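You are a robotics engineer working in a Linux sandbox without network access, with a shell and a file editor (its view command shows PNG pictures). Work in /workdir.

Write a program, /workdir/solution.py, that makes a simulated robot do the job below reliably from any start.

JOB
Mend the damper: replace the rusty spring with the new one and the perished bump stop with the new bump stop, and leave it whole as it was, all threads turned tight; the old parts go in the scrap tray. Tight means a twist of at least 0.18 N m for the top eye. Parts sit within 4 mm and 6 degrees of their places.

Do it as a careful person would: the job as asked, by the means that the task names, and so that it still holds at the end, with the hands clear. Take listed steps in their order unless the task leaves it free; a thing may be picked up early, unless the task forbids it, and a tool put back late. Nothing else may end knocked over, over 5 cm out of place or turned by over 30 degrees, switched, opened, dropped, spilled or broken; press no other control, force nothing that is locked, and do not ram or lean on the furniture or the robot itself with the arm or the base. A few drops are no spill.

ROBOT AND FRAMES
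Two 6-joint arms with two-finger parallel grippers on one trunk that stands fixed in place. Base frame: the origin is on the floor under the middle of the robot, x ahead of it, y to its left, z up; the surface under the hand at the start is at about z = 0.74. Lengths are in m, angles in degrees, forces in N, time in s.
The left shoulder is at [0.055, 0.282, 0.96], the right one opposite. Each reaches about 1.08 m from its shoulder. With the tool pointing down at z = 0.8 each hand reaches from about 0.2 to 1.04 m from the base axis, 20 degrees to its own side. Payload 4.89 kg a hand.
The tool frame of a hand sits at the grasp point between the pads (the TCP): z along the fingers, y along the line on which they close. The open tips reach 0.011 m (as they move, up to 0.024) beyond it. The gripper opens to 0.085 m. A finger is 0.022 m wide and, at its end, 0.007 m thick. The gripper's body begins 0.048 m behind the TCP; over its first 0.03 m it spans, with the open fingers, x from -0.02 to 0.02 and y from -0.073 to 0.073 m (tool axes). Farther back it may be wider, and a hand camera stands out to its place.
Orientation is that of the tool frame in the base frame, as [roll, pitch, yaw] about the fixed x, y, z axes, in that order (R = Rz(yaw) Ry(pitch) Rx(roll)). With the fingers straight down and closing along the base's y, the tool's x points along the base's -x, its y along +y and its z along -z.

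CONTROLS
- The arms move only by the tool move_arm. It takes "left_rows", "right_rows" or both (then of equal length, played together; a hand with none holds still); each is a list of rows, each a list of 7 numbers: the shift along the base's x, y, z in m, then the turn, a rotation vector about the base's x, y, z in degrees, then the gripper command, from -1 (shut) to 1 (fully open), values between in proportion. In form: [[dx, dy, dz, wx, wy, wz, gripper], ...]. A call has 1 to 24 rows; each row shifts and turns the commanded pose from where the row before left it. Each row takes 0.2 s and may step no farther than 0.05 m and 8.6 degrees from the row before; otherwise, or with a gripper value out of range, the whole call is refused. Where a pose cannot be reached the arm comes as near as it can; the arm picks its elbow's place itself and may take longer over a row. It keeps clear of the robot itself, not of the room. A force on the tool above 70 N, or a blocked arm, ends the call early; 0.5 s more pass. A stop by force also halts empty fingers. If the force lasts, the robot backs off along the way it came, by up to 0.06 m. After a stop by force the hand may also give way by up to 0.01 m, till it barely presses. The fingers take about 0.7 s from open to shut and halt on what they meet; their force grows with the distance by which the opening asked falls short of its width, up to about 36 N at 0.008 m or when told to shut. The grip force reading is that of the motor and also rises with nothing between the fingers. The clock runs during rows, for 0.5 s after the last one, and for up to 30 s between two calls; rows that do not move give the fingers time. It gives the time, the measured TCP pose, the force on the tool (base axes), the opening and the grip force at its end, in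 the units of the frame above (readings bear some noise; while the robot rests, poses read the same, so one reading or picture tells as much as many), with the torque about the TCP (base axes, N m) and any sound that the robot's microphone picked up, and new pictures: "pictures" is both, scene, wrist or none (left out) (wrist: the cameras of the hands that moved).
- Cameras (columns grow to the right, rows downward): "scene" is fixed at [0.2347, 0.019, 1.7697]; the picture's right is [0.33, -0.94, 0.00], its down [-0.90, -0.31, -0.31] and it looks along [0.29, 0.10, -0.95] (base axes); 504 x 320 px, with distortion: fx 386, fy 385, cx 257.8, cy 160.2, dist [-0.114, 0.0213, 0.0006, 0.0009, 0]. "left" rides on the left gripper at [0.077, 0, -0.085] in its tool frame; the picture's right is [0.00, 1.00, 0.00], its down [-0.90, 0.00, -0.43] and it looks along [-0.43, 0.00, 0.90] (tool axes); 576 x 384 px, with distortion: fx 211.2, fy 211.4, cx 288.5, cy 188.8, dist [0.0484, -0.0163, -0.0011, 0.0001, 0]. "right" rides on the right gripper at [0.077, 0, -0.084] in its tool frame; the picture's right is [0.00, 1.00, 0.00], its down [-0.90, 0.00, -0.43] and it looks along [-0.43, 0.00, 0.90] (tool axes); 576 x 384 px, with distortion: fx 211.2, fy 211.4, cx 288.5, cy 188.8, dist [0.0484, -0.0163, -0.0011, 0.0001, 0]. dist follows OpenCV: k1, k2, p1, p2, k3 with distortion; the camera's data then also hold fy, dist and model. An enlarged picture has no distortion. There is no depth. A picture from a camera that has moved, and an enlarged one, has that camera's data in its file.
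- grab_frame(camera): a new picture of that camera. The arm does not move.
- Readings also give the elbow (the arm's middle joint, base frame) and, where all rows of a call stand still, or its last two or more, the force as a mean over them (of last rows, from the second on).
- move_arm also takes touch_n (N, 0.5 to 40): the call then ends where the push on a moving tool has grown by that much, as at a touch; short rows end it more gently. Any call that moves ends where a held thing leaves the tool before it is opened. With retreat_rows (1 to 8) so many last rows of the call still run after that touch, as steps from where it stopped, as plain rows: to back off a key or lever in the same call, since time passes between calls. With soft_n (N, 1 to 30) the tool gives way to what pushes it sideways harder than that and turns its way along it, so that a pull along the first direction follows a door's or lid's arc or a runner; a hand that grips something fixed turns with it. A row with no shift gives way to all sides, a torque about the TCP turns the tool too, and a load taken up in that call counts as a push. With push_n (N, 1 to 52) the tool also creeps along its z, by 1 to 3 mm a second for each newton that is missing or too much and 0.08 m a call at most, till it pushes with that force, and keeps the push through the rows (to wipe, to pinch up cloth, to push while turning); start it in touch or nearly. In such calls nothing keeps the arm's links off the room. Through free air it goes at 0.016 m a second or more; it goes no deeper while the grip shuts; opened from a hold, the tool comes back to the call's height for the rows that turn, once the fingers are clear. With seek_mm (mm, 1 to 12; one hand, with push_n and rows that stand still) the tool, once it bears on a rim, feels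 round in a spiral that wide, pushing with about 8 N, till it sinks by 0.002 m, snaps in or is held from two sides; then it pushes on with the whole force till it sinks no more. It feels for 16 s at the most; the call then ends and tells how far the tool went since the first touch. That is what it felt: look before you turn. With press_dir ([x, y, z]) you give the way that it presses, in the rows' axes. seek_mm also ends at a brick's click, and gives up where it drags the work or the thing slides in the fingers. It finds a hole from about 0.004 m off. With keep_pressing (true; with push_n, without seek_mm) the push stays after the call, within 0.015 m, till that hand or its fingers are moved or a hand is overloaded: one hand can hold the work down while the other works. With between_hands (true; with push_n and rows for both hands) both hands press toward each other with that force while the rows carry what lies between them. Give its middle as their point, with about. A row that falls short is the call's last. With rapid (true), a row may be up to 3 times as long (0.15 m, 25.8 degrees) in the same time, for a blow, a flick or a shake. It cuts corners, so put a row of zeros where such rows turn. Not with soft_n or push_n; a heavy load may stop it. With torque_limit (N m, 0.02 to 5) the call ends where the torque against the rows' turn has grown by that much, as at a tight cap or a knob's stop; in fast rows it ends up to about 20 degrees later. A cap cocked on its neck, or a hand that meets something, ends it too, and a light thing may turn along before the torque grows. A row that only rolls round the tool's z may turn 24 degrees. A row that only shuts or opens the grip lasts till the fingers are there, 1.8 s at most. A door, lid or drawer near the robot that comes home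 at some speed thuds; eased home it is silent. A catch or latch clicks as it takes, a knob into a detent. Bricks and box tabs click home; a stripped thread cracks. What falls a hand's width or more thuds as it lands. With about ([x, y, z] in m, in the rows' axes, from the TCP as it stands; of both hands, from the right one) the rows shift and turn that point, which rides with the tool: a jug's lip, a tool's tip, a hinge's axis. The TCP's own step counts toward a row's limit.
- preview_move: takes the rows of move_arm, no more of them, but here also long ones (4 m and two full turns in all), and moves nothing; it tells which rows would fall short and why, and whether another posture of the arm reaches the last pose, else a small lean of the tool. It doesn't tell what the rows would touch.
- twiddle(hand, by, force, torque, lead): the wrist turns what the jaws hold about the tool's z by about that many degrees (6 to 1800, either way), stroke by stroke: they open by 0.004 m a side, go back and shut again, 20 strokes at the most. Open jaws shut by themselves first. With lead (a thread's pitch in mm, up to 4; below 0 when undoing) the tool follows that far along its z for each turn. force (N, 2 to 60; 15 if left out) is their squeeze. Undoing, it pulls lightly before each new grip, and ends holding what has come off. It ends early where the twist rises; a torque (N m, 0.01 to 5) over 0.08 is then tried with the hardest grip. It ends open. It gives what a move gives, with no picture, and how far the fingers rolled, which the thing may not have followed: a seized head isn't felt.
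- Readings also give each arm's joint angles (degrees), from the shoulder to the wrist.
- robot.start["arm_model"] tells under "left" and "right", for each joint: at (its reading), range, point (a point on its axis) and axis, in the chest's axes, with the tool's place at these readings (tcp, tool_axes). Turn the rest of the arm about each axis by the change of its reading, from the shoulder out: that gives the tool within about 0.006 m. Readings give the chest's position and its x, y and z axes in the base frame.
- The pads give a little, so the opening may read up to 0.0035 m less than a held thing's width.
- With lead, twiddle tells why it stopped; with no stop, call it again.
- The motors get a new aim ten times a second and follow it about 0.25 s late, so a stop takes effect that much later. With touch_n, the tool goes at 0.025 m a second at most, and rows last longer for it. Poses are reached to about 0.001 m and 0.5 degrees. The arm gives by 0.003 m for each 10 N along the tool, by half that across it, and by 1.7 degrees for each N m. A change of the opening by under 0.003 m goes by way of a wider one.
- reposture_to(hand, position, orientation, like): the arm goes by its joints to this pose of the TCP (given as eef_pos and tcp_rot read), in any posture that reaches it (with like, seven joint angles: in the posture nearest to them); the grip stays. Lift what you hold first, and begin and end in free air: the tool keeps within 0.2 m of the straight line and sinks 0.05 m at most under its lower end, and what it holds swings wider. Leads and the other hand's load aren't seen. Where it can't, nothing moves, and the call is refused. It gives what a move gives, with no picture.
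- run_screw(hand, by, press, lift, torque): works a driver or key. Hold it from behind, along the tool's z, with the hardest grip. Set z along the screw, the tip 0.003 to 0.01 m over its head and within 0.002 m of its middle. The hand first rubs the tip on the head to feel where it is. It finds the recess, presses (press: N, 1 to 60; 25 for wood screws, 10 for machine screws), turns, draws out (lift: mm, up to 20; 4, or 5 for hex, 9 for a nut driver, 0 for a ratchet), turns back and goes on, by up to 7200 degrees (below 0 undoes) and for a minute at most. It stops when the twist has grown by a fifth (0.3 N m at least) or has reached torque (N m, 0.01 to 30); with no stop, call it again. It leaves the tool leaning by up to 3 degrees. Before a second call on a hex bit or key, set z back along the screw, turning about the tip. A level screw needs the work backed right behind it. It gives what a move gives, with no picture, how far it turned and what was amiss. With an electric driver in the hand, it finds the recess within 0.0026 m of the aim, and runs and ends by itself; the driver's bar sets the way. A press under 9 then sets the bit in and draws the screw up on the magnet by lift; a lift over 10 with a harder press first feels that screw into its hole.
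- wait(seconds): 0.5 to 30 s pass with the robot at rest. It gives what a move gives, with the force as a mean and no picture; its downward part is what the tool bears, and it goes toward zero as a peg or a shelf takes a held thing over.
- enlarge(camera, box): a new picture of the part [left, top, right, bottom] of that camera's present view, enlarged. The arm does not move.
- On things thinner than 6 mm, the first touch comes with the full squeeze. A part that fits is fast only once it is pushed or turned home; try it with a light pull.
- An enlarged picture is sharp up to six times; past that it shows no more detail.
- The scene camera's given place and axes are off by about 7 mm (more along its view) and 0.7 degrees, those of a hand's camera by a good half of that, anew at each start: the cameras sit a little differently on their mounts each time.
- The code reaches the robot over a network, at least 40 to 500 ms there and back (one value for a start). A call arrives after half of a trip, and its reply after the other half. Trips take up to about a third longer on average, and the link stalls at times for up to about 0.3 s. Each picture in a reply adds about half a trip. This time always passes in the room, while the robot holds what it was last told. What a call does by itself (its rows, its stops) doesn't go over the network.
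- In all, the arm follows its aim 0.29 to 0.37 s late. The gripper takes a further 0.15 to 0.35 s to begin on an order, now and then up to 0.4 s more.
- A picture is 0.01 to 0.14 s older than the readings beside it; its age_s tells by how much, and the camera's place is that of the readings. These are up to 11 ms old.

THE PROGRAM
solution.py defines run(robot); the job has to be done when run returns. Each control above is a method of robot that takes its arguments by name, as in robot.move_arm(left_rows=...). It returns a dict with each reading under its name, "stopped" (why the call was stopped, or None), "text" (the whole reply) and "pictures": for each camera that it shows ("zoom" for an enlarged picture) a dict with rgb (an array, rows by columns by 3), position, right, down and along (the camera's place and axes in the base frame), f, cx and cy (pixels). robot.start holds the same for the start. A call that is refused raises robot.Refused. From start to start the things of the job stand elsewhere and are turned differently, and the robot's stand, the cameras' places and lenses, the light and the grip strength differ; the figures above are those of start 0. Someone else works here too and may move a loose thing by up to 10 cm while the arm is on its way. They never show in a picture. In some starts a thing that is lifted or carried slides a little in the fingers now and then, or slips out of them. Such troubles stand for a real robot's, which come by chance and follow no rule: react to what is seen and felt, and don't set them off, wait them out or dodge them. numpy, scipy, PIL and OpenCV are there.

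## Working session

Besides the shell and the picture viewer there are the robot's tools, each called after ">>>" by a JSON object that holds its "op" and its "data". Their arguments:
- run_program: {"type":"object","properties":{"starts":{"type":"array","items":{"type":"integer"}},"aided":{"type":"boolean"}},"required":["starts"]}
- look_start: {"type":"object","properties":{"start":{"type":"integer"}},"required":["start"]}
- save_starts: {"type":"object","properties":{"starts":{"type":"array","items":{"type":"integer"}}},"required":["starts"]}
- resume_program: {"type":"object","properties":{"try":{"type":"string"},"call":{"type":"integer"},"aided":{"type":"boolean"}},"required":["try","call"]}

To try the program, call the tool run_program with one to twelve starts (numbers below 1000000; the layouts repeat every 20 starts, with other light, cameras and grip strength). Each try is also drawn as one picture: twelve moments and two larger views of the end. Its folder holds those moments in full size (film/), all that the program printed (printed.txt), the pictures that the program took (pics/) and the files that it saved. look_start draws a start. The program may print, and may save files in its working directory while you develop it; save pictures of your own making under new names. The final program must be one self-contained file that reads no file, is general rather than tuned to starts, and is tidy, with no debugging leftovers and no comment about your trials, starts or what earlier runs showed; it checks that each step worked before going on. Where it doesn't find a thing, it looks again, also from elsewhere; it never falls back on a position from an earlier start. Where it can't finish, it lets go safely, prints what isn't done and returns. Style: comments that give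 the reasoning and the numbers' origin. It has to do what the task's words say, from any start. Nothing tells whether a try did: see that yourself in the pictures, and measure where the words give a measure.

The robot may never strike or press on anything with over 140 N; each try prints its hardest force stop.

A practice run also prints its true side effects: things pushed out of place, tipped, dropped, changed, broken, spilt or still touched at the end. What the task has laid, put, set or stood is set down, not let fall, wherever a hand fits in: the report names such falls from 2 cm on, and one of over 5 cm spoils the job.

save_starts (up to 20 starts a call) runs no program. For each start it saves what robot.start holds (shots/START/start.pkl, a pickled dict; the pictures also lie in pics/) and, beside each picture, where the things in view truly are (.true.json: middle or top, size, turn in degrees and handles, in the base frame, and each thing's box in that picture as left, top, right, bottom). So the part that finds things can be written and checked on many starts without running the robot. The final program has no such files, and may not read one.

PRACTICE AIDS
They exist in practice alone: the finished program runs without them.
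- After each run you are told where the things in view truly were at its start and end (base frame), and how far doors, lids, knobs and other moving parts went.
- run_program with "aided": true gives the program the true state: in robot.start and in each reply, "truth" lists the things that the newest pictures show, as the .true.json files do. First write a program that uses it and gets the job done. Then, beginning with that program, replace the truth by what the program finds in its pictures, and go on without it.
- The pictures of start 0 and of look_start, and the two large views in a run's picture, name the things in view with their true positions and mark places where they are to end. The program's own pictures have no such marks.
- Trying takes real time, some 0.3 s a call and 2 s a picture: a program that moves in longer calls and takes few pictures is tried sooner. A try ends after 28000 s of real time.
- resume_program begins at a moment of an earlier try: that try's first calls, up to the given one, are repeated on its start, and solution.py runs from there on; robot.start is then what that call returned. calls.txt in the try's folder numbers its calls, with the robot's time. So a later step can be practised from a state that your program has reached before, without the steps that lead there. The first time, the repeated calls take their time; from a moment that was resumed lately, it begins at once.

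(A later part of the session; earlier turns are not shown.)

```bash
cd /workdir
grep -h "inhand" runs/015_start14/out.txt | cut -c1-100 | head -20; grep -h "inhand.*\(rusty\|perished\)" runs/015_start16/out.txt| cut -c1-100
cat > dev/lg.py <<'E'
import pickle,cv2,numpy as np,glob
def load(d):
    L=pickle.load(open(d+'/log.pkl','rb'))
    return L
def img(e): return cv2.imdecode(e['pic']['rgb'],1)
def sheet(ims,out,cols,scale=1,labels=None,flip=True):
    ims=[cv2.resize(np.ascontiguousarray(i[::-1,::-1] if flip else i),None,fx=scale,fy=scale,interpolation=cv2.INTER_AREA if scale<1 else cv2.INTER_CUBIC) for i in ims]
    h=max(i.shape[0] for i in ims);w=max(i.shape[1] for i in ims)
    W=np.zeros((h*((len(ims)+cols-1)//cols),w*cols,3),np.uint8)
    for k,i in enumerate(ims):
        if i.ndim==2:i=np.dstack([i]*3)
        if labels: cv2.putText(i,labels[k],(2,12),0,0.4,(255,255,0),1)
        W[k//cols*h:k//cols*h+i.shape[0],k%cols*w:k%cols*w+i.shape[1]]=i
    cv2.imwrite(out,W[...,::-1])
E
cd dev; python3 - <<'E'
from lg import *
L=load('../runs/015_start14')
S=[e for e in L if e['tag'].startswith(('held rusty','held perished'))]
L=load('../runs/014_start10')
S+=[e for e in L if e['tag'].startswith(('held perished','held new bump stop gr','held new bump stop over'))]
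sheet([img(e)[60:330,150:430] for e in S],'../pics/a.png',6,1,[e['tag'][5:] for e in S])
E
```

```text
  inhand top eye gripped 146.1 [-0.5 -0.6 14.4] tilt 0 w 0.0178 z 0.9754
  inhand top eye lifted 147.7 [ 0.2  0.3 14.3] tilt 0 w 0.0178 z 1.0023
  inhand top eye low 153.1 [-0.3  0.6 14.4] tilt 0 w 0.0178 z 0.7934
  inhand blue shroud gripped 168.8 [ 0.2  0.4 26.1] tilt 1 w 0.0444 z 0.9191
  inhand blue shroud lifted 172.0 [-0.1  0.5 25.8] tilt 1 w 0.0444 z 1.0248
  inhand blue shroud low 175.8 [ 1.1 -0.1 27. ] tilt 0 w 0.0439 z 0.821
  inhand spring guide gripped 190.5 [-0.5  0.3 23.3] tilt 0 w 0.036 z 0.9443
  inhand spring guide lifted 192.4 [-0.2 -0.  23.8] tilt 0 w 0.036 z 0.9898
  inhand spring guide low 196.2 [-0.9 -0.1 23.7] tilt 0 w 0.036 z 0.7877
  inhand rusty spring gripped 216.4 [23.9 -0.  29.1] tilt 0 w 0.0356 z 0.8985
  inhand rusty spring lifted 220.6 [43.1 -0.3 46. ] tilt 0 w 0.0356 z 1.057
  inhand rusty spring turned 227.7 [38.8 -0.2 50.4] tilt 83 w 0.0356 z 0.9024
  inhand rusty spring low 230.2 [38.3 -0.4 51. ] tilt 83 w 0.0356 z 0.7841
  inhand perished bump stop gripped 248.9 [-0.3 -0.1 17.8] tilt 0 w 0.0222 z 0.9028
  inhand perished bump stop lifted 252.7 [ 0.1  0.1 17.8] tilt 0 w 0.0222 z 0.9848
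  inhand perished bump stop low 257.0 [-1.8  0.2 18.9] tilt 36 w 0.0203 z 0.7989
  inhand new bump stop gripped 280.4 [ 0.5 -0.1 17.4] tilt 1 w 0.0212 z 0.7684
  inhand new bump stop lifted 281.8 [ 0.6 -0.3 17.7] tilt 1 w 0.0212 z 0.8057
  inhand new bump stop over 290.6 [ 1.  -0.  17.5] tilt 1 w 0.0212 z 0.9735
  inhand new bump stop put 307.8 [ 0.7  0.4 17.6] tilt 1 w 0.0209 z 0.9026
  inhand rusty spring gripped 230.0 [23.9 -0.4 28.6] tilt 0 w 0.0358 z 0.8981
  inhand rusty spring lifted 234.5 [40.7 -0.2 45.6] tilt 0 w 0.0358 z 1.054
  inhand rusty spring turned 242.5 [38.   0.4 47.3] tilt 86 w 0.0358 z 0.8987
  inhand rusty spring low 245.4 [37.9 -0.2 47.3] tilt 86 w 0.0358 z 0.7797
  inhand perished bump stop gripped 268.6 [-0.8  0.4 17.6] tilt 0 w 0.022 z 0.9026
  inhand perished bump stop lifted 272.6 [-0.7  0.1 17.6] tilt 0 w 0.022 z 0.9856
  inhand perished bump stop low 276.9 [-0.4 -0.4 17.2] tilt 0 w 0.022 z 0.7902
```

View /workdir/pics/a.png

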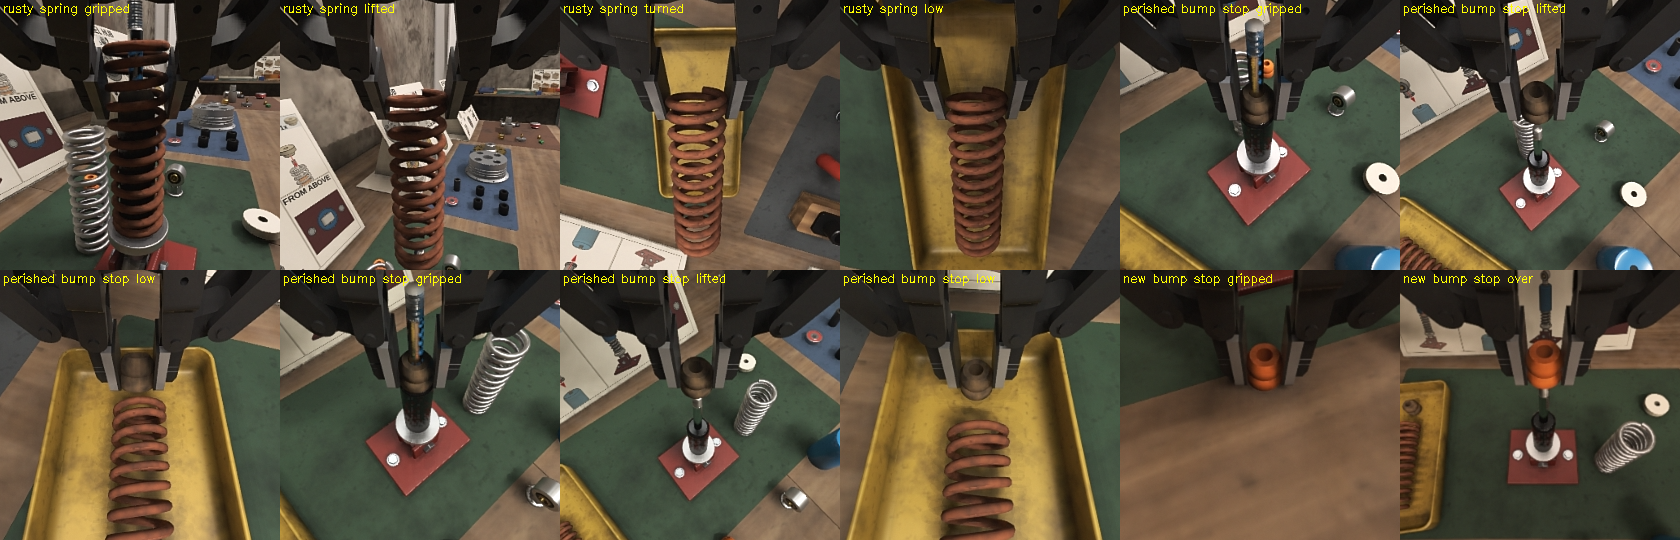

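```bash
cd /workdir && ls && cat dev/aided1.py && cat dev/lg.py
```

```text
dev
pics
runs
shots
solution.py
start0
import numpy as np, cv2, pickle
from scipy.spatial.transform import Rotation as Rot
def rotm(rpy): return Rot.from_euler('xyz',rpy,degrees=True).as_matrix()
def down(yaw=0,tilt=0):
    return (Rot.from_euler('z',yaw,degrees=True)*Rot.from_euler('y',-tilt,degrees=True)).as_matrix()@np.diag([-1.,1,-1])
def unit(a): return np.array([np.cos(np.radians(a)),np.sin(np.radians(a))])
def gw(w): return min(1,w/0.085*2-1)
class Stop(Exception): pass
LOG=[]
class Hand:
    def __init__(s,robot,side):
        s.r=robot;s.h=side;s.last=robot.start;s.g=1.0;s.yaw=0.;s.tilt=0.;s.sync()
    def sync(s): s.p=np.array(s.rd('eef_pos'));s.R=rotm(s.rd('tcp_rot'))
    def rd(s,k): return s.last[s.h+'_'+k]
    def rows(s,rows,**kw):
        s.last=s.r.move_arm(**{s.h+'_rows':[[float(v) for v in r] for r in rows]},**kw)
        t=tail(s.last)
        if t and 'as was asked' not in t: print('  >>',s.last['t'],t)
        if s.last['stopped'] or 'push_n' in kw:
            s.sync()
            if s.last['stopped'] and ('left the tool' in s.last['stopped'] or 'passed its limit' in s.last['stopped']): raise Stop(s.last['stopped'])
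        else:
            for r in rows: s.p=s.p+r[:3];s.R=Rot.from_rotvec(r[3:6],degrees=True).as_matrix()@s.R
    def go(s,p=None,yaw=None,tilt=None,w=None,step=0.04,turn=8,**kw):
        if w is not None: s.g=gw(w)
        p=s.p if p is None else np.array(p,float);yaw=s.yaw if yaw is None else yaw;tilt=s.tilt if tilt is None else tilt
        d=p-s.p;n=int(max(1,np.ceil(np.linalg.norm(d)/step),np.ceil(np.hypot(yaw-s.yaw,tilt-s.tilt)/turn)))
        rows=[];R=s.R
        e=Rot.from_matrix(down(s.yaw,s.tilt)@R.T).as_rotvec(degrees=True)
        if np.linalg.norm(e)>0.55:
            m=int(np.ceil(np.linalg.norm(e)/8));rows=[[0,0,0,*(e/m),s.g]]*m;R=down(s.yaw,s.tilt)
        for k in range(1,n+1):
            Rk=down(s.yaw+(yaw-s.yaw)*k/n,s.tilt+(tilt-s.tilt)*k/n)
            rows.append([*(d/n),*Rot.from_matrix(Rk@R.T).as_rotvec(degrees=True),s.g]);R=Rk
        s.yaw,s.tilt=yaw,tilt
        while rows:
            s.rows(rows[:24],**kw);rows=rows[24:]
            if s.last['stopped']:return True
    def settle(s,p,n=3):
        for i in range(n):
            e=np.array(p)-s.rd('eef_pos')
            if np.abs(e).max()<0.0005:break
            s.rows([[*(0.7*e),0,0,0,s.g]])
    def grip(s,w): s.g=gw(w);s.rows([[0]*6+[s.g]])
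    def z(s,z,**kw): return s.go([*s.p[:2],z],**kw)
    def show(s,tag=''): print(tag,'t',s.last['t'],'p',s.rd('eef_pos'),'r',s.rd('tcp_rot'),'F',s.rd('force'),'T',s.rd('torque'),'w',s.rd('grip_width'),'gf',s.rd('grasp_force'))
    def look(s,tag,box=None,other=None):
        r=s.r.enlarge(camera=s.h,box=box) if box else s.r.grab_frame(camera=s.h)
        pic=dict(r['pictures']['zoom' if box else s.h]);pic['rgb']=cv2.imencode('.png',pic['rgb'])[1]
        LOG.append(dict(tag=tag,hand=s.h,pic=pic,truth=r.get('truth'),p=s.rd('eef_pos'),r=s.rd('tcp_rot'),w=s.rd('grip_width'),other=other and (other.rd('eef_pos'),other.rd('tcp_rot'))))
        for t in r.get('truth') or []:
            if t['name'] in KNOWN and 'centre' in t and t['name']!=HELD[0] and np.linalg.norm(np.subtract(t['centre'],KNOWN[t['name']]['centre']))>0.004: print('  MOVED',tag,t['name'],KNOWN[t['name']]['centre'],t['centre'],t['yaw'],t['tilt'])
            if 'centre' in t and t['name'] not in('head nut','rubber bush','hollow dowel','wheel bearing'):KNOWN[t['name']]=t
        return r
KNOWN={};HELD=[None]
def tail(rep):
    return ' | '.join(l for l in rep['text'].split('\n') if not l.startswith(('left_','right_','chest','t:','right joints','left joints')))
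def inhand(a,name,tag):
    a.look('held '+name+' '+tag);t=KNOWN[name]
    print('  inhand',name,tag,a.last['t'],(1000*rotm(a.rd('tcp_rot')).T@(np.array(t['centre'])-a.rd('eef_pos'))).round(1),'tilt',t['tilt'],'w',a.rd('grip_width'),'z',a.rd('eef_pos')[2])
def job(robot):
    rng=np.random.default_rng(0)
    a=Hand(robot,'right');l=Hand(robot,'left')
    for t in robot.start['truth']:
        if 'centre' in t and t['name'] not in('head nut','rubber bush','hollow dowel','wheel bearing'):KNOWN[t['name']]=t
    D=np.array(KNOWN['top eye']['centre'][:2])
    LH=[0.42,0.36,1.15];RH=[0.42,-0.36,1.15]
    def xy(n): return np.array(KNOWN[n]['centre'][:2])
    def calib(h,sg):
        for dx,dy,z,yaw,tilt in((-.04,0,1.13,0,0),(-.06,.08,1.05,-10,20),(-.04,.05,1.06,-65,0),(-.05,0,1.05,0,-18),(-.04,-.06,1.06,65,0),(-.06,-.1,1.05,10,20)):
            h.go([D[0]+dx,D[1]+dy*sg,z],yaw*sg,tilt);h.look('cal')
    a.go(RH);calib(l,-1);l.go(LH,0,0);calib(a,1)
    for yaw in(0,90):
        a.go([*(D+0.077*unit(yaw)),1.02],yaw,0);a.look('eye top');a.look('eye top zoom',[216,40,360,136])
    a.go([*D,1.02],-90);a.look('eye');a.go(w=0.045);a.z(0.975)
    z=0.967
    for i in range(12):
        a.go([*D,z],-90,turn=22.5);a.settle([*D,z]);a.grip(0)
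        if i==0:
            for k in range(6): a.go(yaw=a.yaw+4);print('  loosen',a.rd('torque')[2])
        a.go(a.p+[0,0,0.000625],90,turn=22.5);z+=0.000625
        if i>=6:
            z0=a.rd('eef_pos')[2];a.z(a.p[2]+0.003);print('  pull',i,round(a.rd('eef_pos')[2]-z0,4),a.rd('force'))
            if a.rd('eef_pos')[2]-z0>0.0018:break
            a.z(a.p[2]-0.003)
        a.grip(0.045);a.go(yaw=-90,turn=22.5)
    used=[]
    def spot():
        best=None
        for x in np.arange(-0.2,0.08,0.01):
            for y in np.arange(-0.24,0.0,0.01):
                q=D+[x,y];T=KNOWN['scrap tray']
                c=min([np.linalg.norm(q-o)-r for o,r in[(D,0.05),(xy('new spring'),0.03),(xy('new bump stop'),0.0)]+[(u,0.0) for u in used]])
                sc=min(c,0.09)-0.1*np.linalg.norm(q-D)
                if q[0]>0.38 and (best is None or sc>best[0]):best=(sc,q)
        used.append(best[1]);return best[1]
    def park(name,below,w,clear):
        HELD[0]=name;inhand(a,name,'gripped');a.z(clear,step=0.01);inhand(a,name,'lifted');q=spot()
        a.go([*q,clear],0);a.z(0.74+below+0.015);inhand(a,name,'low');a.z(0.74+below-0.005,touch_n=2,step=0.003);a.show('parked')
        a.grip(w+0.02);a.z(1.0);a.look('parked '+name);HELD[0]=None;print('  at',KNOWN[name]['centre'],KNOWN[name]['tilt'])
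    park('top eye',0.036,0.018,1.0)
    def take(h,z,w):
        h.go([*D,1.0],w=w+0.02);h.look('stack');h.z(z+0.012);h.z(z,step=0.006);h.settle([*D,z]);h.grip(0)
    take(a,0.92,0.044);park('blue shroud',0.066,0.044,1.025)
    take(a,0.9443,0.036);park('spring guide',0.0325,0.036,0.99)
    a.go([D[0]-0.1,D[1]-0.28,1.1])
    l.go([*(xy('scrap tray')+[0.03,0]),1.05],0,0);l.look('tray')
    R=down(-70,45);P=np.array([*D,0.895])-0.005*R[:,2]
    l.go(P-0.07*R[:,2]+[0,0,0.06],-70,45,w=0.06);l.go(P-0.07*R[:,2]);l.look('stack');l.go(P,step=0.02);l.settle(P);l.grip(0);HELD[0]='rusty spring';inhand(l,HELD[0],'gripped')
    l.z(1.055,step=0.01);inhand(l,HELD[0],'lifted')
    def tray():
        T=KNOWN['scrap tray'];return np.array(T['centre'][:2]),T['yaw']+90
    Tc,ang=tray();Q=np.array([*(Tc-0.055*unit(ang)),0.762])-0.005*down(ang-180,-45)[:,2]
    l.go([*Q[:2],1.05]);l.go([*Q[:2],1.0],-120,0);l.go([*Q[:2],0.9],max(ang,-8)-180,-45);inhand(l,HELD[0],'turned')
    Tc,ang=tray();Q=np.array([*(Tc-0.055*unit(ang)),0.762])-0.005*down(ang-180,-45)[:,2]
    l.go([*Q[:2],0.85],max(ang,-8)-180);l.z(Q[2]+0.015);inhand(l,HELD[0],'low');l.z(Q[2]-0.006,touch_n=2,step=0.003);l.show('laid');l.grip(0.046);l.z(0.95);l.look('laid');HELD[0]=None
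    l.go([*l.p[:2],1.02],-40,0);take(l,0.903,0.022);HELD[0]='perished bump stop';inhand(l,HELD[0],'gripped');l.z(0.985,step=0.006);inhand(l,HELD[0],'lifted')
    Tc,ang=tray();l.go([*(Tc+0.07*unit(ang)),0.985],ang);l.z(0.79);inhand(l,HELD[0],'low');l.z(0.762,touch_n=2,step=0.003);l.grip(0.04);l.z(1.0);l.look('scrapped');HELD[0]=None
    l.go([D[0],D[1]+0.17,1.02],-90,45,w=0.085);l.go([D[0],D[1]+0.14,0.97]);l.look('side empty',[200,170,380,290])
    def pick(name,z,w,top):
        for k in range(4):
            q=xy(name);yaw=0
            obs=[(D,0.94)]+([(xy('new spring'),0.858)] if name=='new bump stop' else [])
            for o,h in obs:
                if np.linalg.norm(o-q)<0.125:
                    yaw=np.degrees(np.arctan2(*(o-q)[::-1]))
            yaw=float(np.clip(yaw,-140,170))
            if name=='top eye': yaw=(KNOWN[name]['yaw']+90)%180-90
            a.go([*q,1.0],yaw,0,w=w+0.03);a.look('high '+name)
            if np.linalg.norm(xy(name)-q)>0.004:continue
            a.z(top+0.06);a.look('near '+name);a.look('near zoom '+name,[180,100,396,244])
            if np.linalg.norm(xy(name)-q)>0.004:a.z(1.0);continue
            a.z(z,step=0.01);a.look('at '+name)
            if np.linalg.norm(xy(name)-q)>0.004:a.z(1.0);continue
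            break
        a.settle([*q,z]);a.grip(0);HELD[0]=name;inhand(a,name,'gripped');a.z(z+0.04,step=0.02);inhand(a,name,'lifted')
    def put(name,z0,z1,w,yaw=0):
        a.z(z0+0.02);a.go([*a.p[:2],z0+0.02],yaw);a.go([*D,z0+0.02]);a.z(z0);inhand(a,name,'over');l.look('side '+name,[200,170,380,290],a)
        off=np.array(KNOWN[name]['centre'][:2])-a.rd('eef_pos')[:2];err=0.002*unit(rng.uniform(0,360))
        a.settle([*(D-off+err),z0])
        if a.z(z1-0.003,touch_n=3,step=0.005) and a.rd('eef_pos')[2]>z1+0.002:
            a.show('rim');a.rows([[0]*6+[-1]]*3,push_n=8,seek_mm=5);a.show('seek');a.z(z1-0.003,touch_n=3,step=0.005)
        a.show('put');inhand(a,name,'put')
        if name!='top eye':a.grip(w+0.016);a.z(1.0);a.look('stack '+name);l.look('side done '+name,[200,190,380,310]);HELD[0]=None;print('  at',KNOWN[name]['centre'],KNOWN[name]['tilt'])
    pick('new bump stop',0.768,0.022,0.76);put('new bump stop',0.975,0.903,0.022)
    pick('new spring',0.85,0.036,0.858);put('new spring',1.057,0.912,0.036)
    pick('spring guide',0.7723,0.036,0.757);put('spring guide',0.979,0.9443,0.036)
    pick('blue shroud',0.806,0.044,0.818);put('blue shroud',1.013,0.92,0.044)
    pick('top eye',0.776,0.018,0.782);put('top eye',0.983,0.9722,0.018,125)
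    z=0.972
    for i in range(9):
        a.rows([[0,0,0,0,0,-15,-1]]*12,push_n=4,torque_limit=0.1);a.show('turn');a.yaw=(a.rd('tcp_rot')[2]+360)%360-180;z-=0.000625
        if a.last['stopped']:break
        a.grip(0.045);a.go(yaw=a.yaw+180,turn=22.5);a.go([*D,z],125);a.settle([*D,z]);a.grip(0)
    for i in range(25):
        a.go(yaw=a.yaw-3);print('  tight',round(a.yaw,1),a.rd('torque')[2])
        if a.rd('torque')[2]>0.4:break
    a.grip(0.045);a.z(1.05);a.look('end');l.look('side end',[200,190,380,310])
def run(robot):
    import sys;sys.stdout=open('out.txt','w',buffering=1)
    try: job(robot)
    except Stop as e:
        print('STOP',e,HELD)
        for h in('left','right'):
            hh=Hand(robot,h);hh.last=robot.wait(seconds=2);hh.show(h);hh.look('after stop')
        robot.grab_frame(camera='scene');print(KNOWN[HELD[0]] if HELD[0] else None)
    finally: pickle.dump(LOG,open('log.pkl','wb'))
import pickle,cv2,numpy as np,glob
def load(d):
    L=pickle.load(open(d+'/log.pkl','rb'))
    return L
def img(e): return cv2.imdecode(e['pic']['rgb'],1)
def sheet(ims,out,cols,scale=1,labels=None,flip=True):
    ims=[cv2.resize(np.ascontiguousarray(i[::-1,::-1] if flip else i),None,fx=scale,fy=scale,interpolation=cv2.INTER_AREA if scale<1 else cv2.INTER_CUBIC) for i in ims]
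    h=max(i.shape[0] for i in ims);w=max(i.shape[1] for i in ims)
    W=np.zeros((h*((len(ims)+cols-1)//cols),w*cols,3),np.uint8)
    for k,i in enumerate(ims):
        if i.ndim==2:i=np.dstack([i]*3)
        if labels: cv2.putText(i,labels[k],(2,12),0,0.4,(255,255,0),1)
        W[k//cols*h:k//cols*h+i.shape[0],k%cols*w:k%cols*w+i.shape[1]]=i
    cv2.imwrite(out,W[...,::-1])
```

View /workdir/start0/pics/000_scene.png

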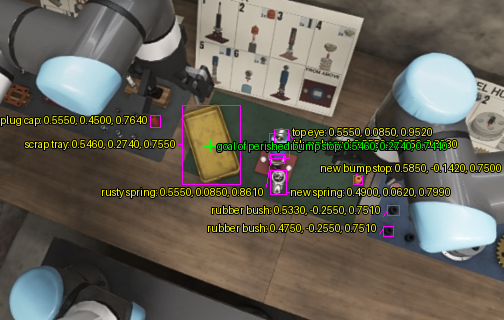

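```bash
cd /workdir && cat > dev/v1.py <<'E'
import sys;sys.path.insert(0,'dev')
from lg import *
L=load(sys.argv[1])
print([(i,e['tag'],e['hand']) for i,e in enumerate(L)])
e=L[0];print({k:v for k,v in e['pic'].items() if k!='rgb'})
print(e['truth'])
sheet([img(e) for e in L if e['tag']=='cal'],'pics/v1.png',3,1,flip=True)
E
python dev/v1.py runs/014_start0; ls runs
```

```text
[(0, 'cal', 'left'), (1, 'cal', 'left'), (2, 'cal', 'left'), (3, 'cal', 'left'), (4, 'cal', 'left'), (5, 'cal', 'left'), (6, 'cal', 'right'), (7, 'cal', 'right'), (8, 'cal', 'right'), (9, 'cal', 'right'), (10, 'cal', 'right'), (11, 'cal', 'right'), (12, 'eye top', 'right'), (13, 'eye top zoom', 'right'), (14, 'eye top', 'right'), (15, 'eye top zoom', 'right'), (16, 'eye', 'right'), (17, 'held top eye gripped', 'right'), (18, 'held top eye lifted', 'right'), (19, 'held top eye low', 'right'), (20, 'parked top eye', 'right'), (21, 'stack', 'right'), (22, 'held blue shroud gripped', 'right'), (23, 'held blue shroud lifted', 'right'), (24, 'held blue shroud low', 'right'), (25, 'parked blue shroud', 'right'), (26, 'stack', 'right'), (27, 'held spring guide gripped', 'right'), (28, 'held spring guide lifted', 'right'), (29, 'held spring guide low', 'right'), (30, 'parked spring guide', 'right'), (31, 'tray', 'left'), (32, 'stack', 'left'), (33, 'held rusty spring gripped', 'left'), (34, 'held rusty spring lifted', 'left'), (35, 'held rusty spring turned', 'left'), (36, 'held rusty spring low', 'left'), (37, 'laid', 'left'), (38, 'stack', 'left'), (39, 'held perished bump stop gripped', 'left'), (40, 'held perished bump stop lifted', 'left'), (41, 'held perished bump stop low', 'left'), (42, 'scrapped', 'left'), (43, 'side empty', 'left'), (44, 'high new bump stop', 'right'), (45, 'near new bump stop',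 'right'), (46, 'near zoom new bump stop', 'right'), (47, 'high new bump stop', 'right'), (48, 'high new bump stop', 'right'), (49, 'near new bump stop', 'right'), (50, 'near zoom new bump stop', 'right'), (51, 'at new bump stop', 'right'), (52, 'held new bump stop gripped', 'right'), (53, 'held new bump stop lifted', 'right'), (54, 'held new bump stop over', 'right'), (55, 'side new bump stop', 'left'), (56, 'held new bump stop put', 'right'), (57, 'stack new bump stop', 'right'), (58, 'side done new bump stop', 'left'), (59, 'high new spring', 'right'), (60, 'near new spring', 'right'), (61, 'near zoom new spring', 'right'), (62, 'at new spring', 'right'), (63, 'held new spring gripped', 'right'), (64, 'held new spring lifted', 'right'), (65, 'held new spring over', 'right'), (66, 'side new spring', 'left'), (67, 'held new spring put', 'right'), (68, 'stack new spring', 'right'), (69, 'side done new spring', 'left'), (70, 'high spring guide', 'right'), (71, 'near spring guide', 'right'), (72, 'near zoom spring guide', 'right'), (73, 'at spring guide', 'right'), (74, 'held spring guide gripped', 'right'), (75, 'held spring guide lifted', 'right'), (76, 'held spring guide over', 'right'), (77, 'side spring guide', 'left'), (78, 'held spring guide put', 'right'), (79, 'stack spring guide', 'right'), (80, 'side done spring guide', 'left'), (81, 'high blue shroud', 'right'), (82, 'near blue shroud', 'right'), (83, 'near zoom blue shroud', 'right'), (84, 'at blue shroud', 'right'), (85, 'held blue shroud gripped', 'right'), (86, 'held blue shroud lifted', 'right'), (87, 'held blue shroud over', 'right'), (88, 'side blue shroud', 'left'), (89, 'held blue shroud put', 'right'), (90, 'stack blue shroud', 'right'), (91, 'side done blue shroud', 'left'), (92, 'high top eye', 'right'),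 (93, 'near top eye', 'right'), (94, 'near zoom top eye', 'right'), (95, 'at top eye', 'right'), (96, 'held top eye gripped', 'right'), (97, 'held top eye lifted', 'right'), (98, 'held top eye over', 'right'), (99, 'side top eye', 'left'), (100, 'held top eye put', 'right'), (101, 'end', 'right'), (102, 'side end', 'left')]
{'position': array([0.4357, 0.0841, 1.2154]), 'right': array([7.0e-04, 1.0e+00, 2.3e-03]), 'down': array([ 0.9029, -0.0016,  0.4297]), 'along': array([ 0.4297,  0.0017, -0.9029]), 'f': 211.2, 'cx': 288.5, 'cy': 188.8, 'fy': 211.4, 'dist': array([ 0.0484, -0.0163, -0.0011,  0.0001,  0.    ]), 'model': 'radial', 'age_s': 0.042}
[{'name': 'new bump stop', 'centre': [0.585, -0.142, 0.75], 'size': [0.022, 0.022, 0.02], 'yaw': -4.0, 'tilt': 0, 'foot_top_z': [0.74, 0.76]}, {'name': 'new spring', 'centre': [0.49, 0.062, 0.799], 'size': [0.036, 0.034, 0.118], 'yaw': 68.0, 'tilt': 0, 'foot_top_z': [0.74, 0.858]}, {'name': 'blue shroud', 'centre': [0.555, 0.085, 0.893], 'size': [0.044, 0.044, 0.078], 'yaw': -90.0, 'tilt': 0, 'foot_top_z': [0.854, 0.931]}, {'name': 'top eye', 'centre': [0.555, 0.085, 0.952], 'size': [0.027, 0.023, 0.042], 'yaw': -90.0, 'tilt': 0, 'foot_top_z': [0.931, 0.973]}, {'name': 'rusty spring', 'centre': [0.555, 0.085, 0.861], 'size': [0.036, 0.034, 0.118], 'yaw': -90.0, 'tilt': 0, 'foot_top_z': [0.802, 0.92]}, {'name': 'scrap', 'top': [0.546, 0.274, 0.744], 'size': [0.104, 0.204], 'yaw': -52.0}, {'name': 'rubber bush', 'centre': [0.475, -0.315, 0.751], 'size': [0.022, 0.022, 0.022], 'yaw': -90.0, 'tilt': 0, 'foot_top_z': [0.74, 0.762]}, {'name': 'wheel hub', 'centre': [0.525, -0.445, 0.768], 'size': [0.132, 0.132, 0.056], 'yaw': -90.0, 'tilt': 0, 'foot_top_z': [0.74, 0.796]}, {'name': 'rubber bush', 'centre': [0.475, -0.255, 0.751], 'size':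 [0.022, 0.022, 0.022], 'yaw': -90.0, 'tilt': 0, 'foot_top_z': [0.74, 0.762]}, {'name': 'rubber bush', 'centre': [0.533, -0.315, 0.751], 'size': [0.022, 0.022, 0.022], 'yaw': -90.0, 'tilt': 0, 'foot_top_z': [0.74, 0.762]}, {'name': 'rubber bush', 'centre': [0.533, -0.255, 0.751], 'size': [0.022, 0.022, 0.022], 'yaw': -90.0, 'tilt': 0, 'foot_top_z': [0.74, 0.762]}, {'name': 'scrap tray', 'centre': [0.546, 0.274, 0.755], 'size': [0.11, 0.21, 0.03], 'yaw': -52.0, 'tilt': 0, 'foot_top_z': [0.74, 0.77]}, {'name': 'spacer tube', 'centre': [0.595, -0.315, 0.757], 'size': [0.018, 0.018, 0.034], 'yaw': -90.0, 'tilt': 0, 'foot_top_z': [0.74, 0.774]}, {'name': 'damper leaflet', 'centre': [0.826, 0.193, 0.873], 'size': [0.42, 0.193, 0.265], 'yaw': -86.0, 'tilt': 0, 'foot_top_z': [0.74, 1.005]}]
002_start2
003_start2
004_start2
005_start2
006_start2
007_start2
008_start2
009_start2
010_start2
011_start2
012_start2
013_start1
013_start2
013_start4
013_start5
014_start0
014_start10
014_start11
014_start3
014_start6
014_start7
014_start8
014_start9
015_start12
015_start13
015_start14
015_start15
015_start16
015_start17
015_start18
015_start19
015_start27
015_start29
015_start30
```

View /workdir/pics/v1.png

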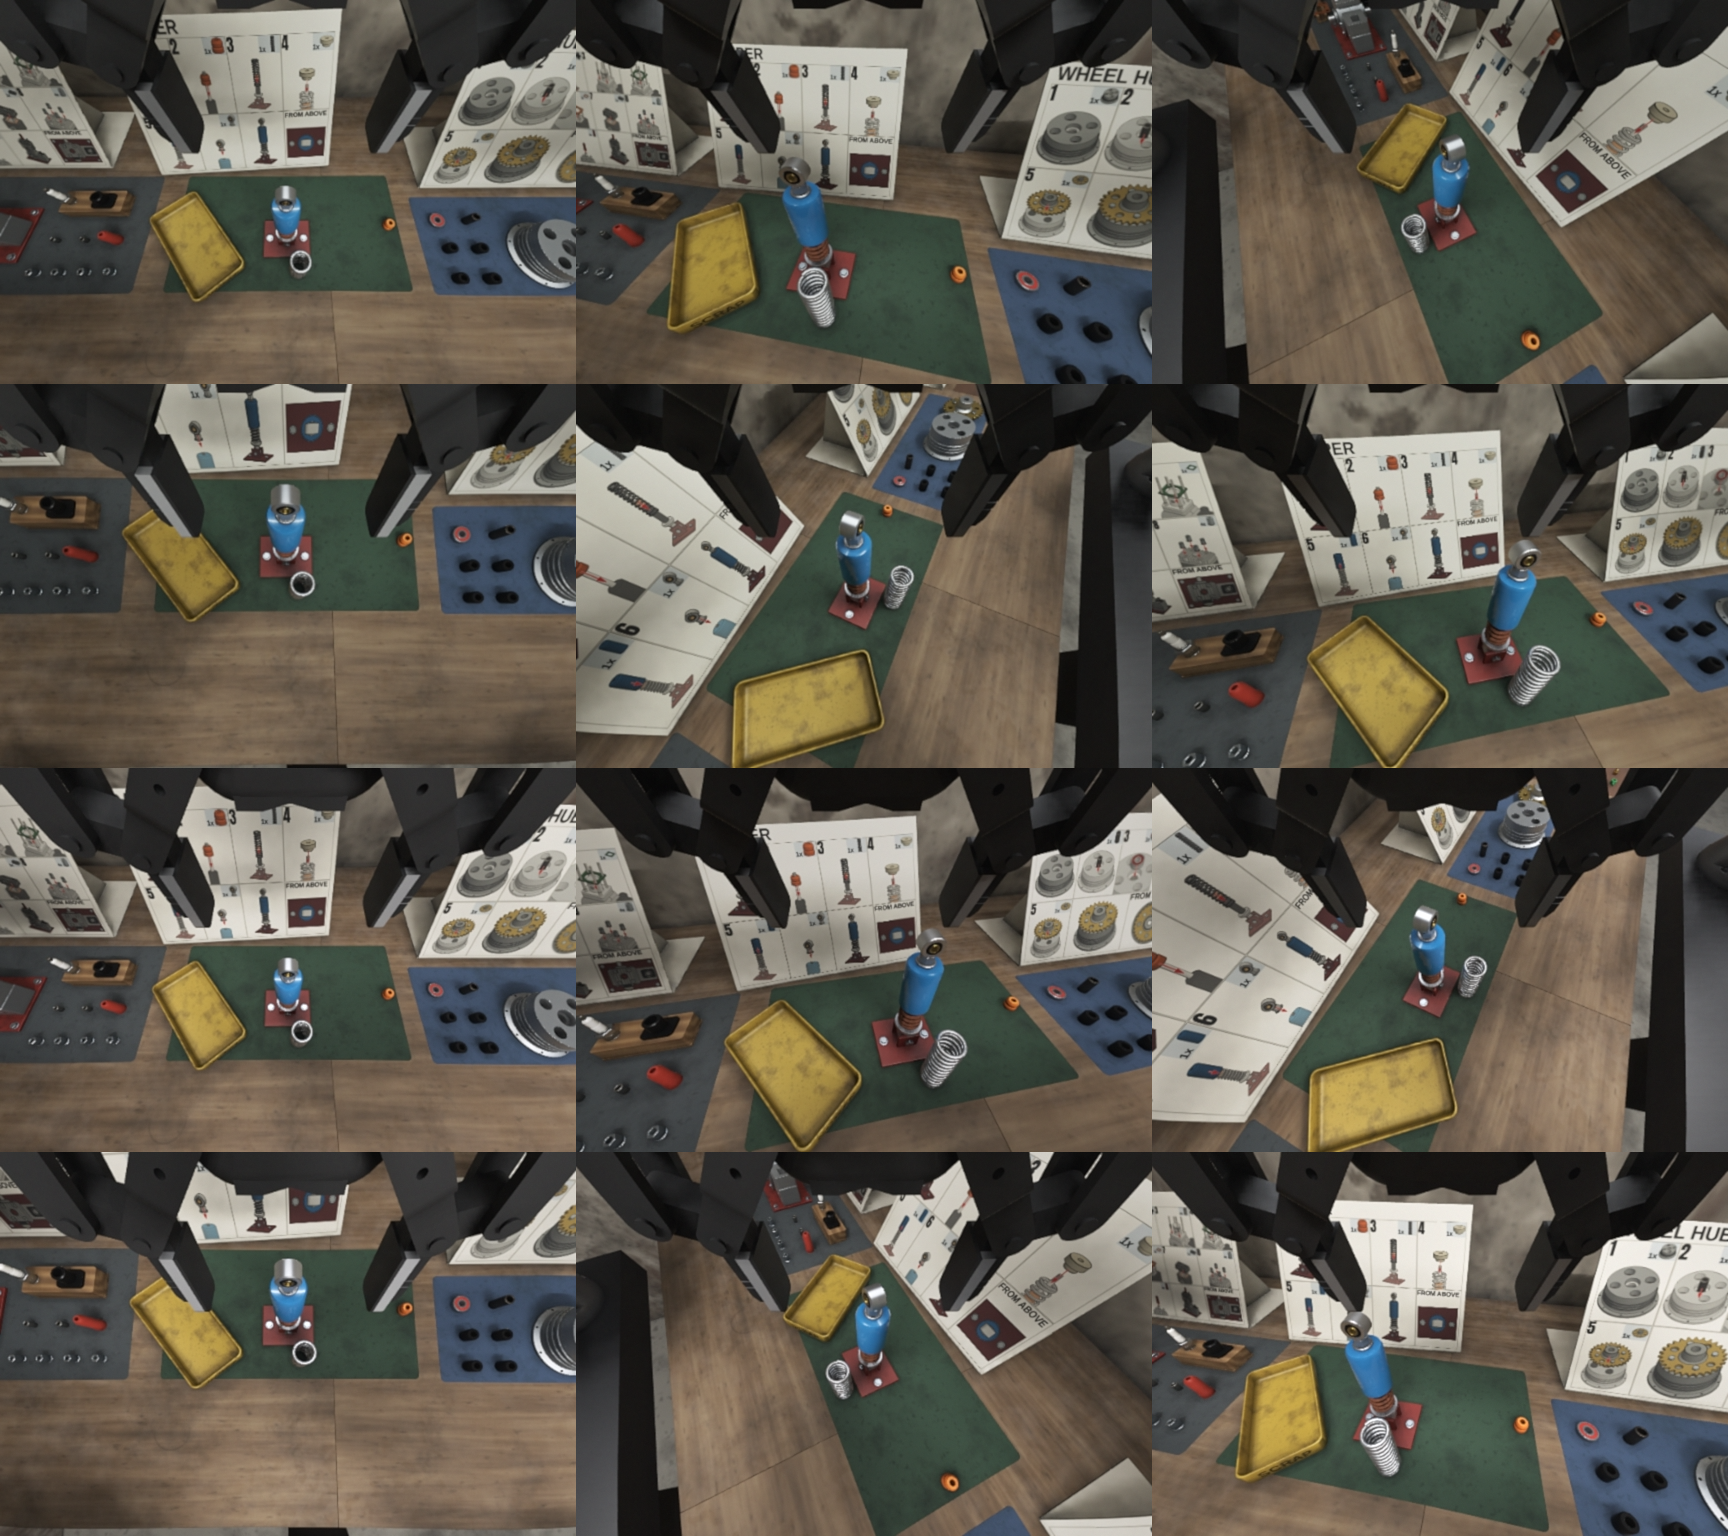

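```bash
cd /workdir && cat > dev/v2.py <<'E'
import sys;sys.path.insert(0,'dev')
from lg import *
L=load(sys.argv[1])
idx=[int(a) for a in sys.argv[3:]]
print([(img(L[i]).shape) for i in idx])
ims=[img(L[i]) for i in idx]
ims=[cv2.resize(i,(576,384)) if i.shape[1]!=576 else i for i in ims]
sheet(ims,'pics/v2.png',int(sys.argv[2]),0.8,labels=[L[i]['tag'] for i in idx],flip=True)
E
python dev/v2.py runs/014_start0 4 12 13 17 20 22 25 27 30 33 37 39 42 50 53 61 64 72 75 94 97
```

```text
[(384, 576, 3), (384, 576, 3), (384, 576, 3), (384, 576, 3), (384, 576, 3), (384, 576, 3), (384, 576, 3), (384, 576, 3), (384, 576, 3), (384, 576, 3), (384, 576, 3), (384, 576, 3), (384, 576, 3), (384, 576, 3), (384, 576, 3), (384, 576, 3), (384, 576, 3), (384, 576, 3), (384, 576, 3), (384, 576, 3)]
```

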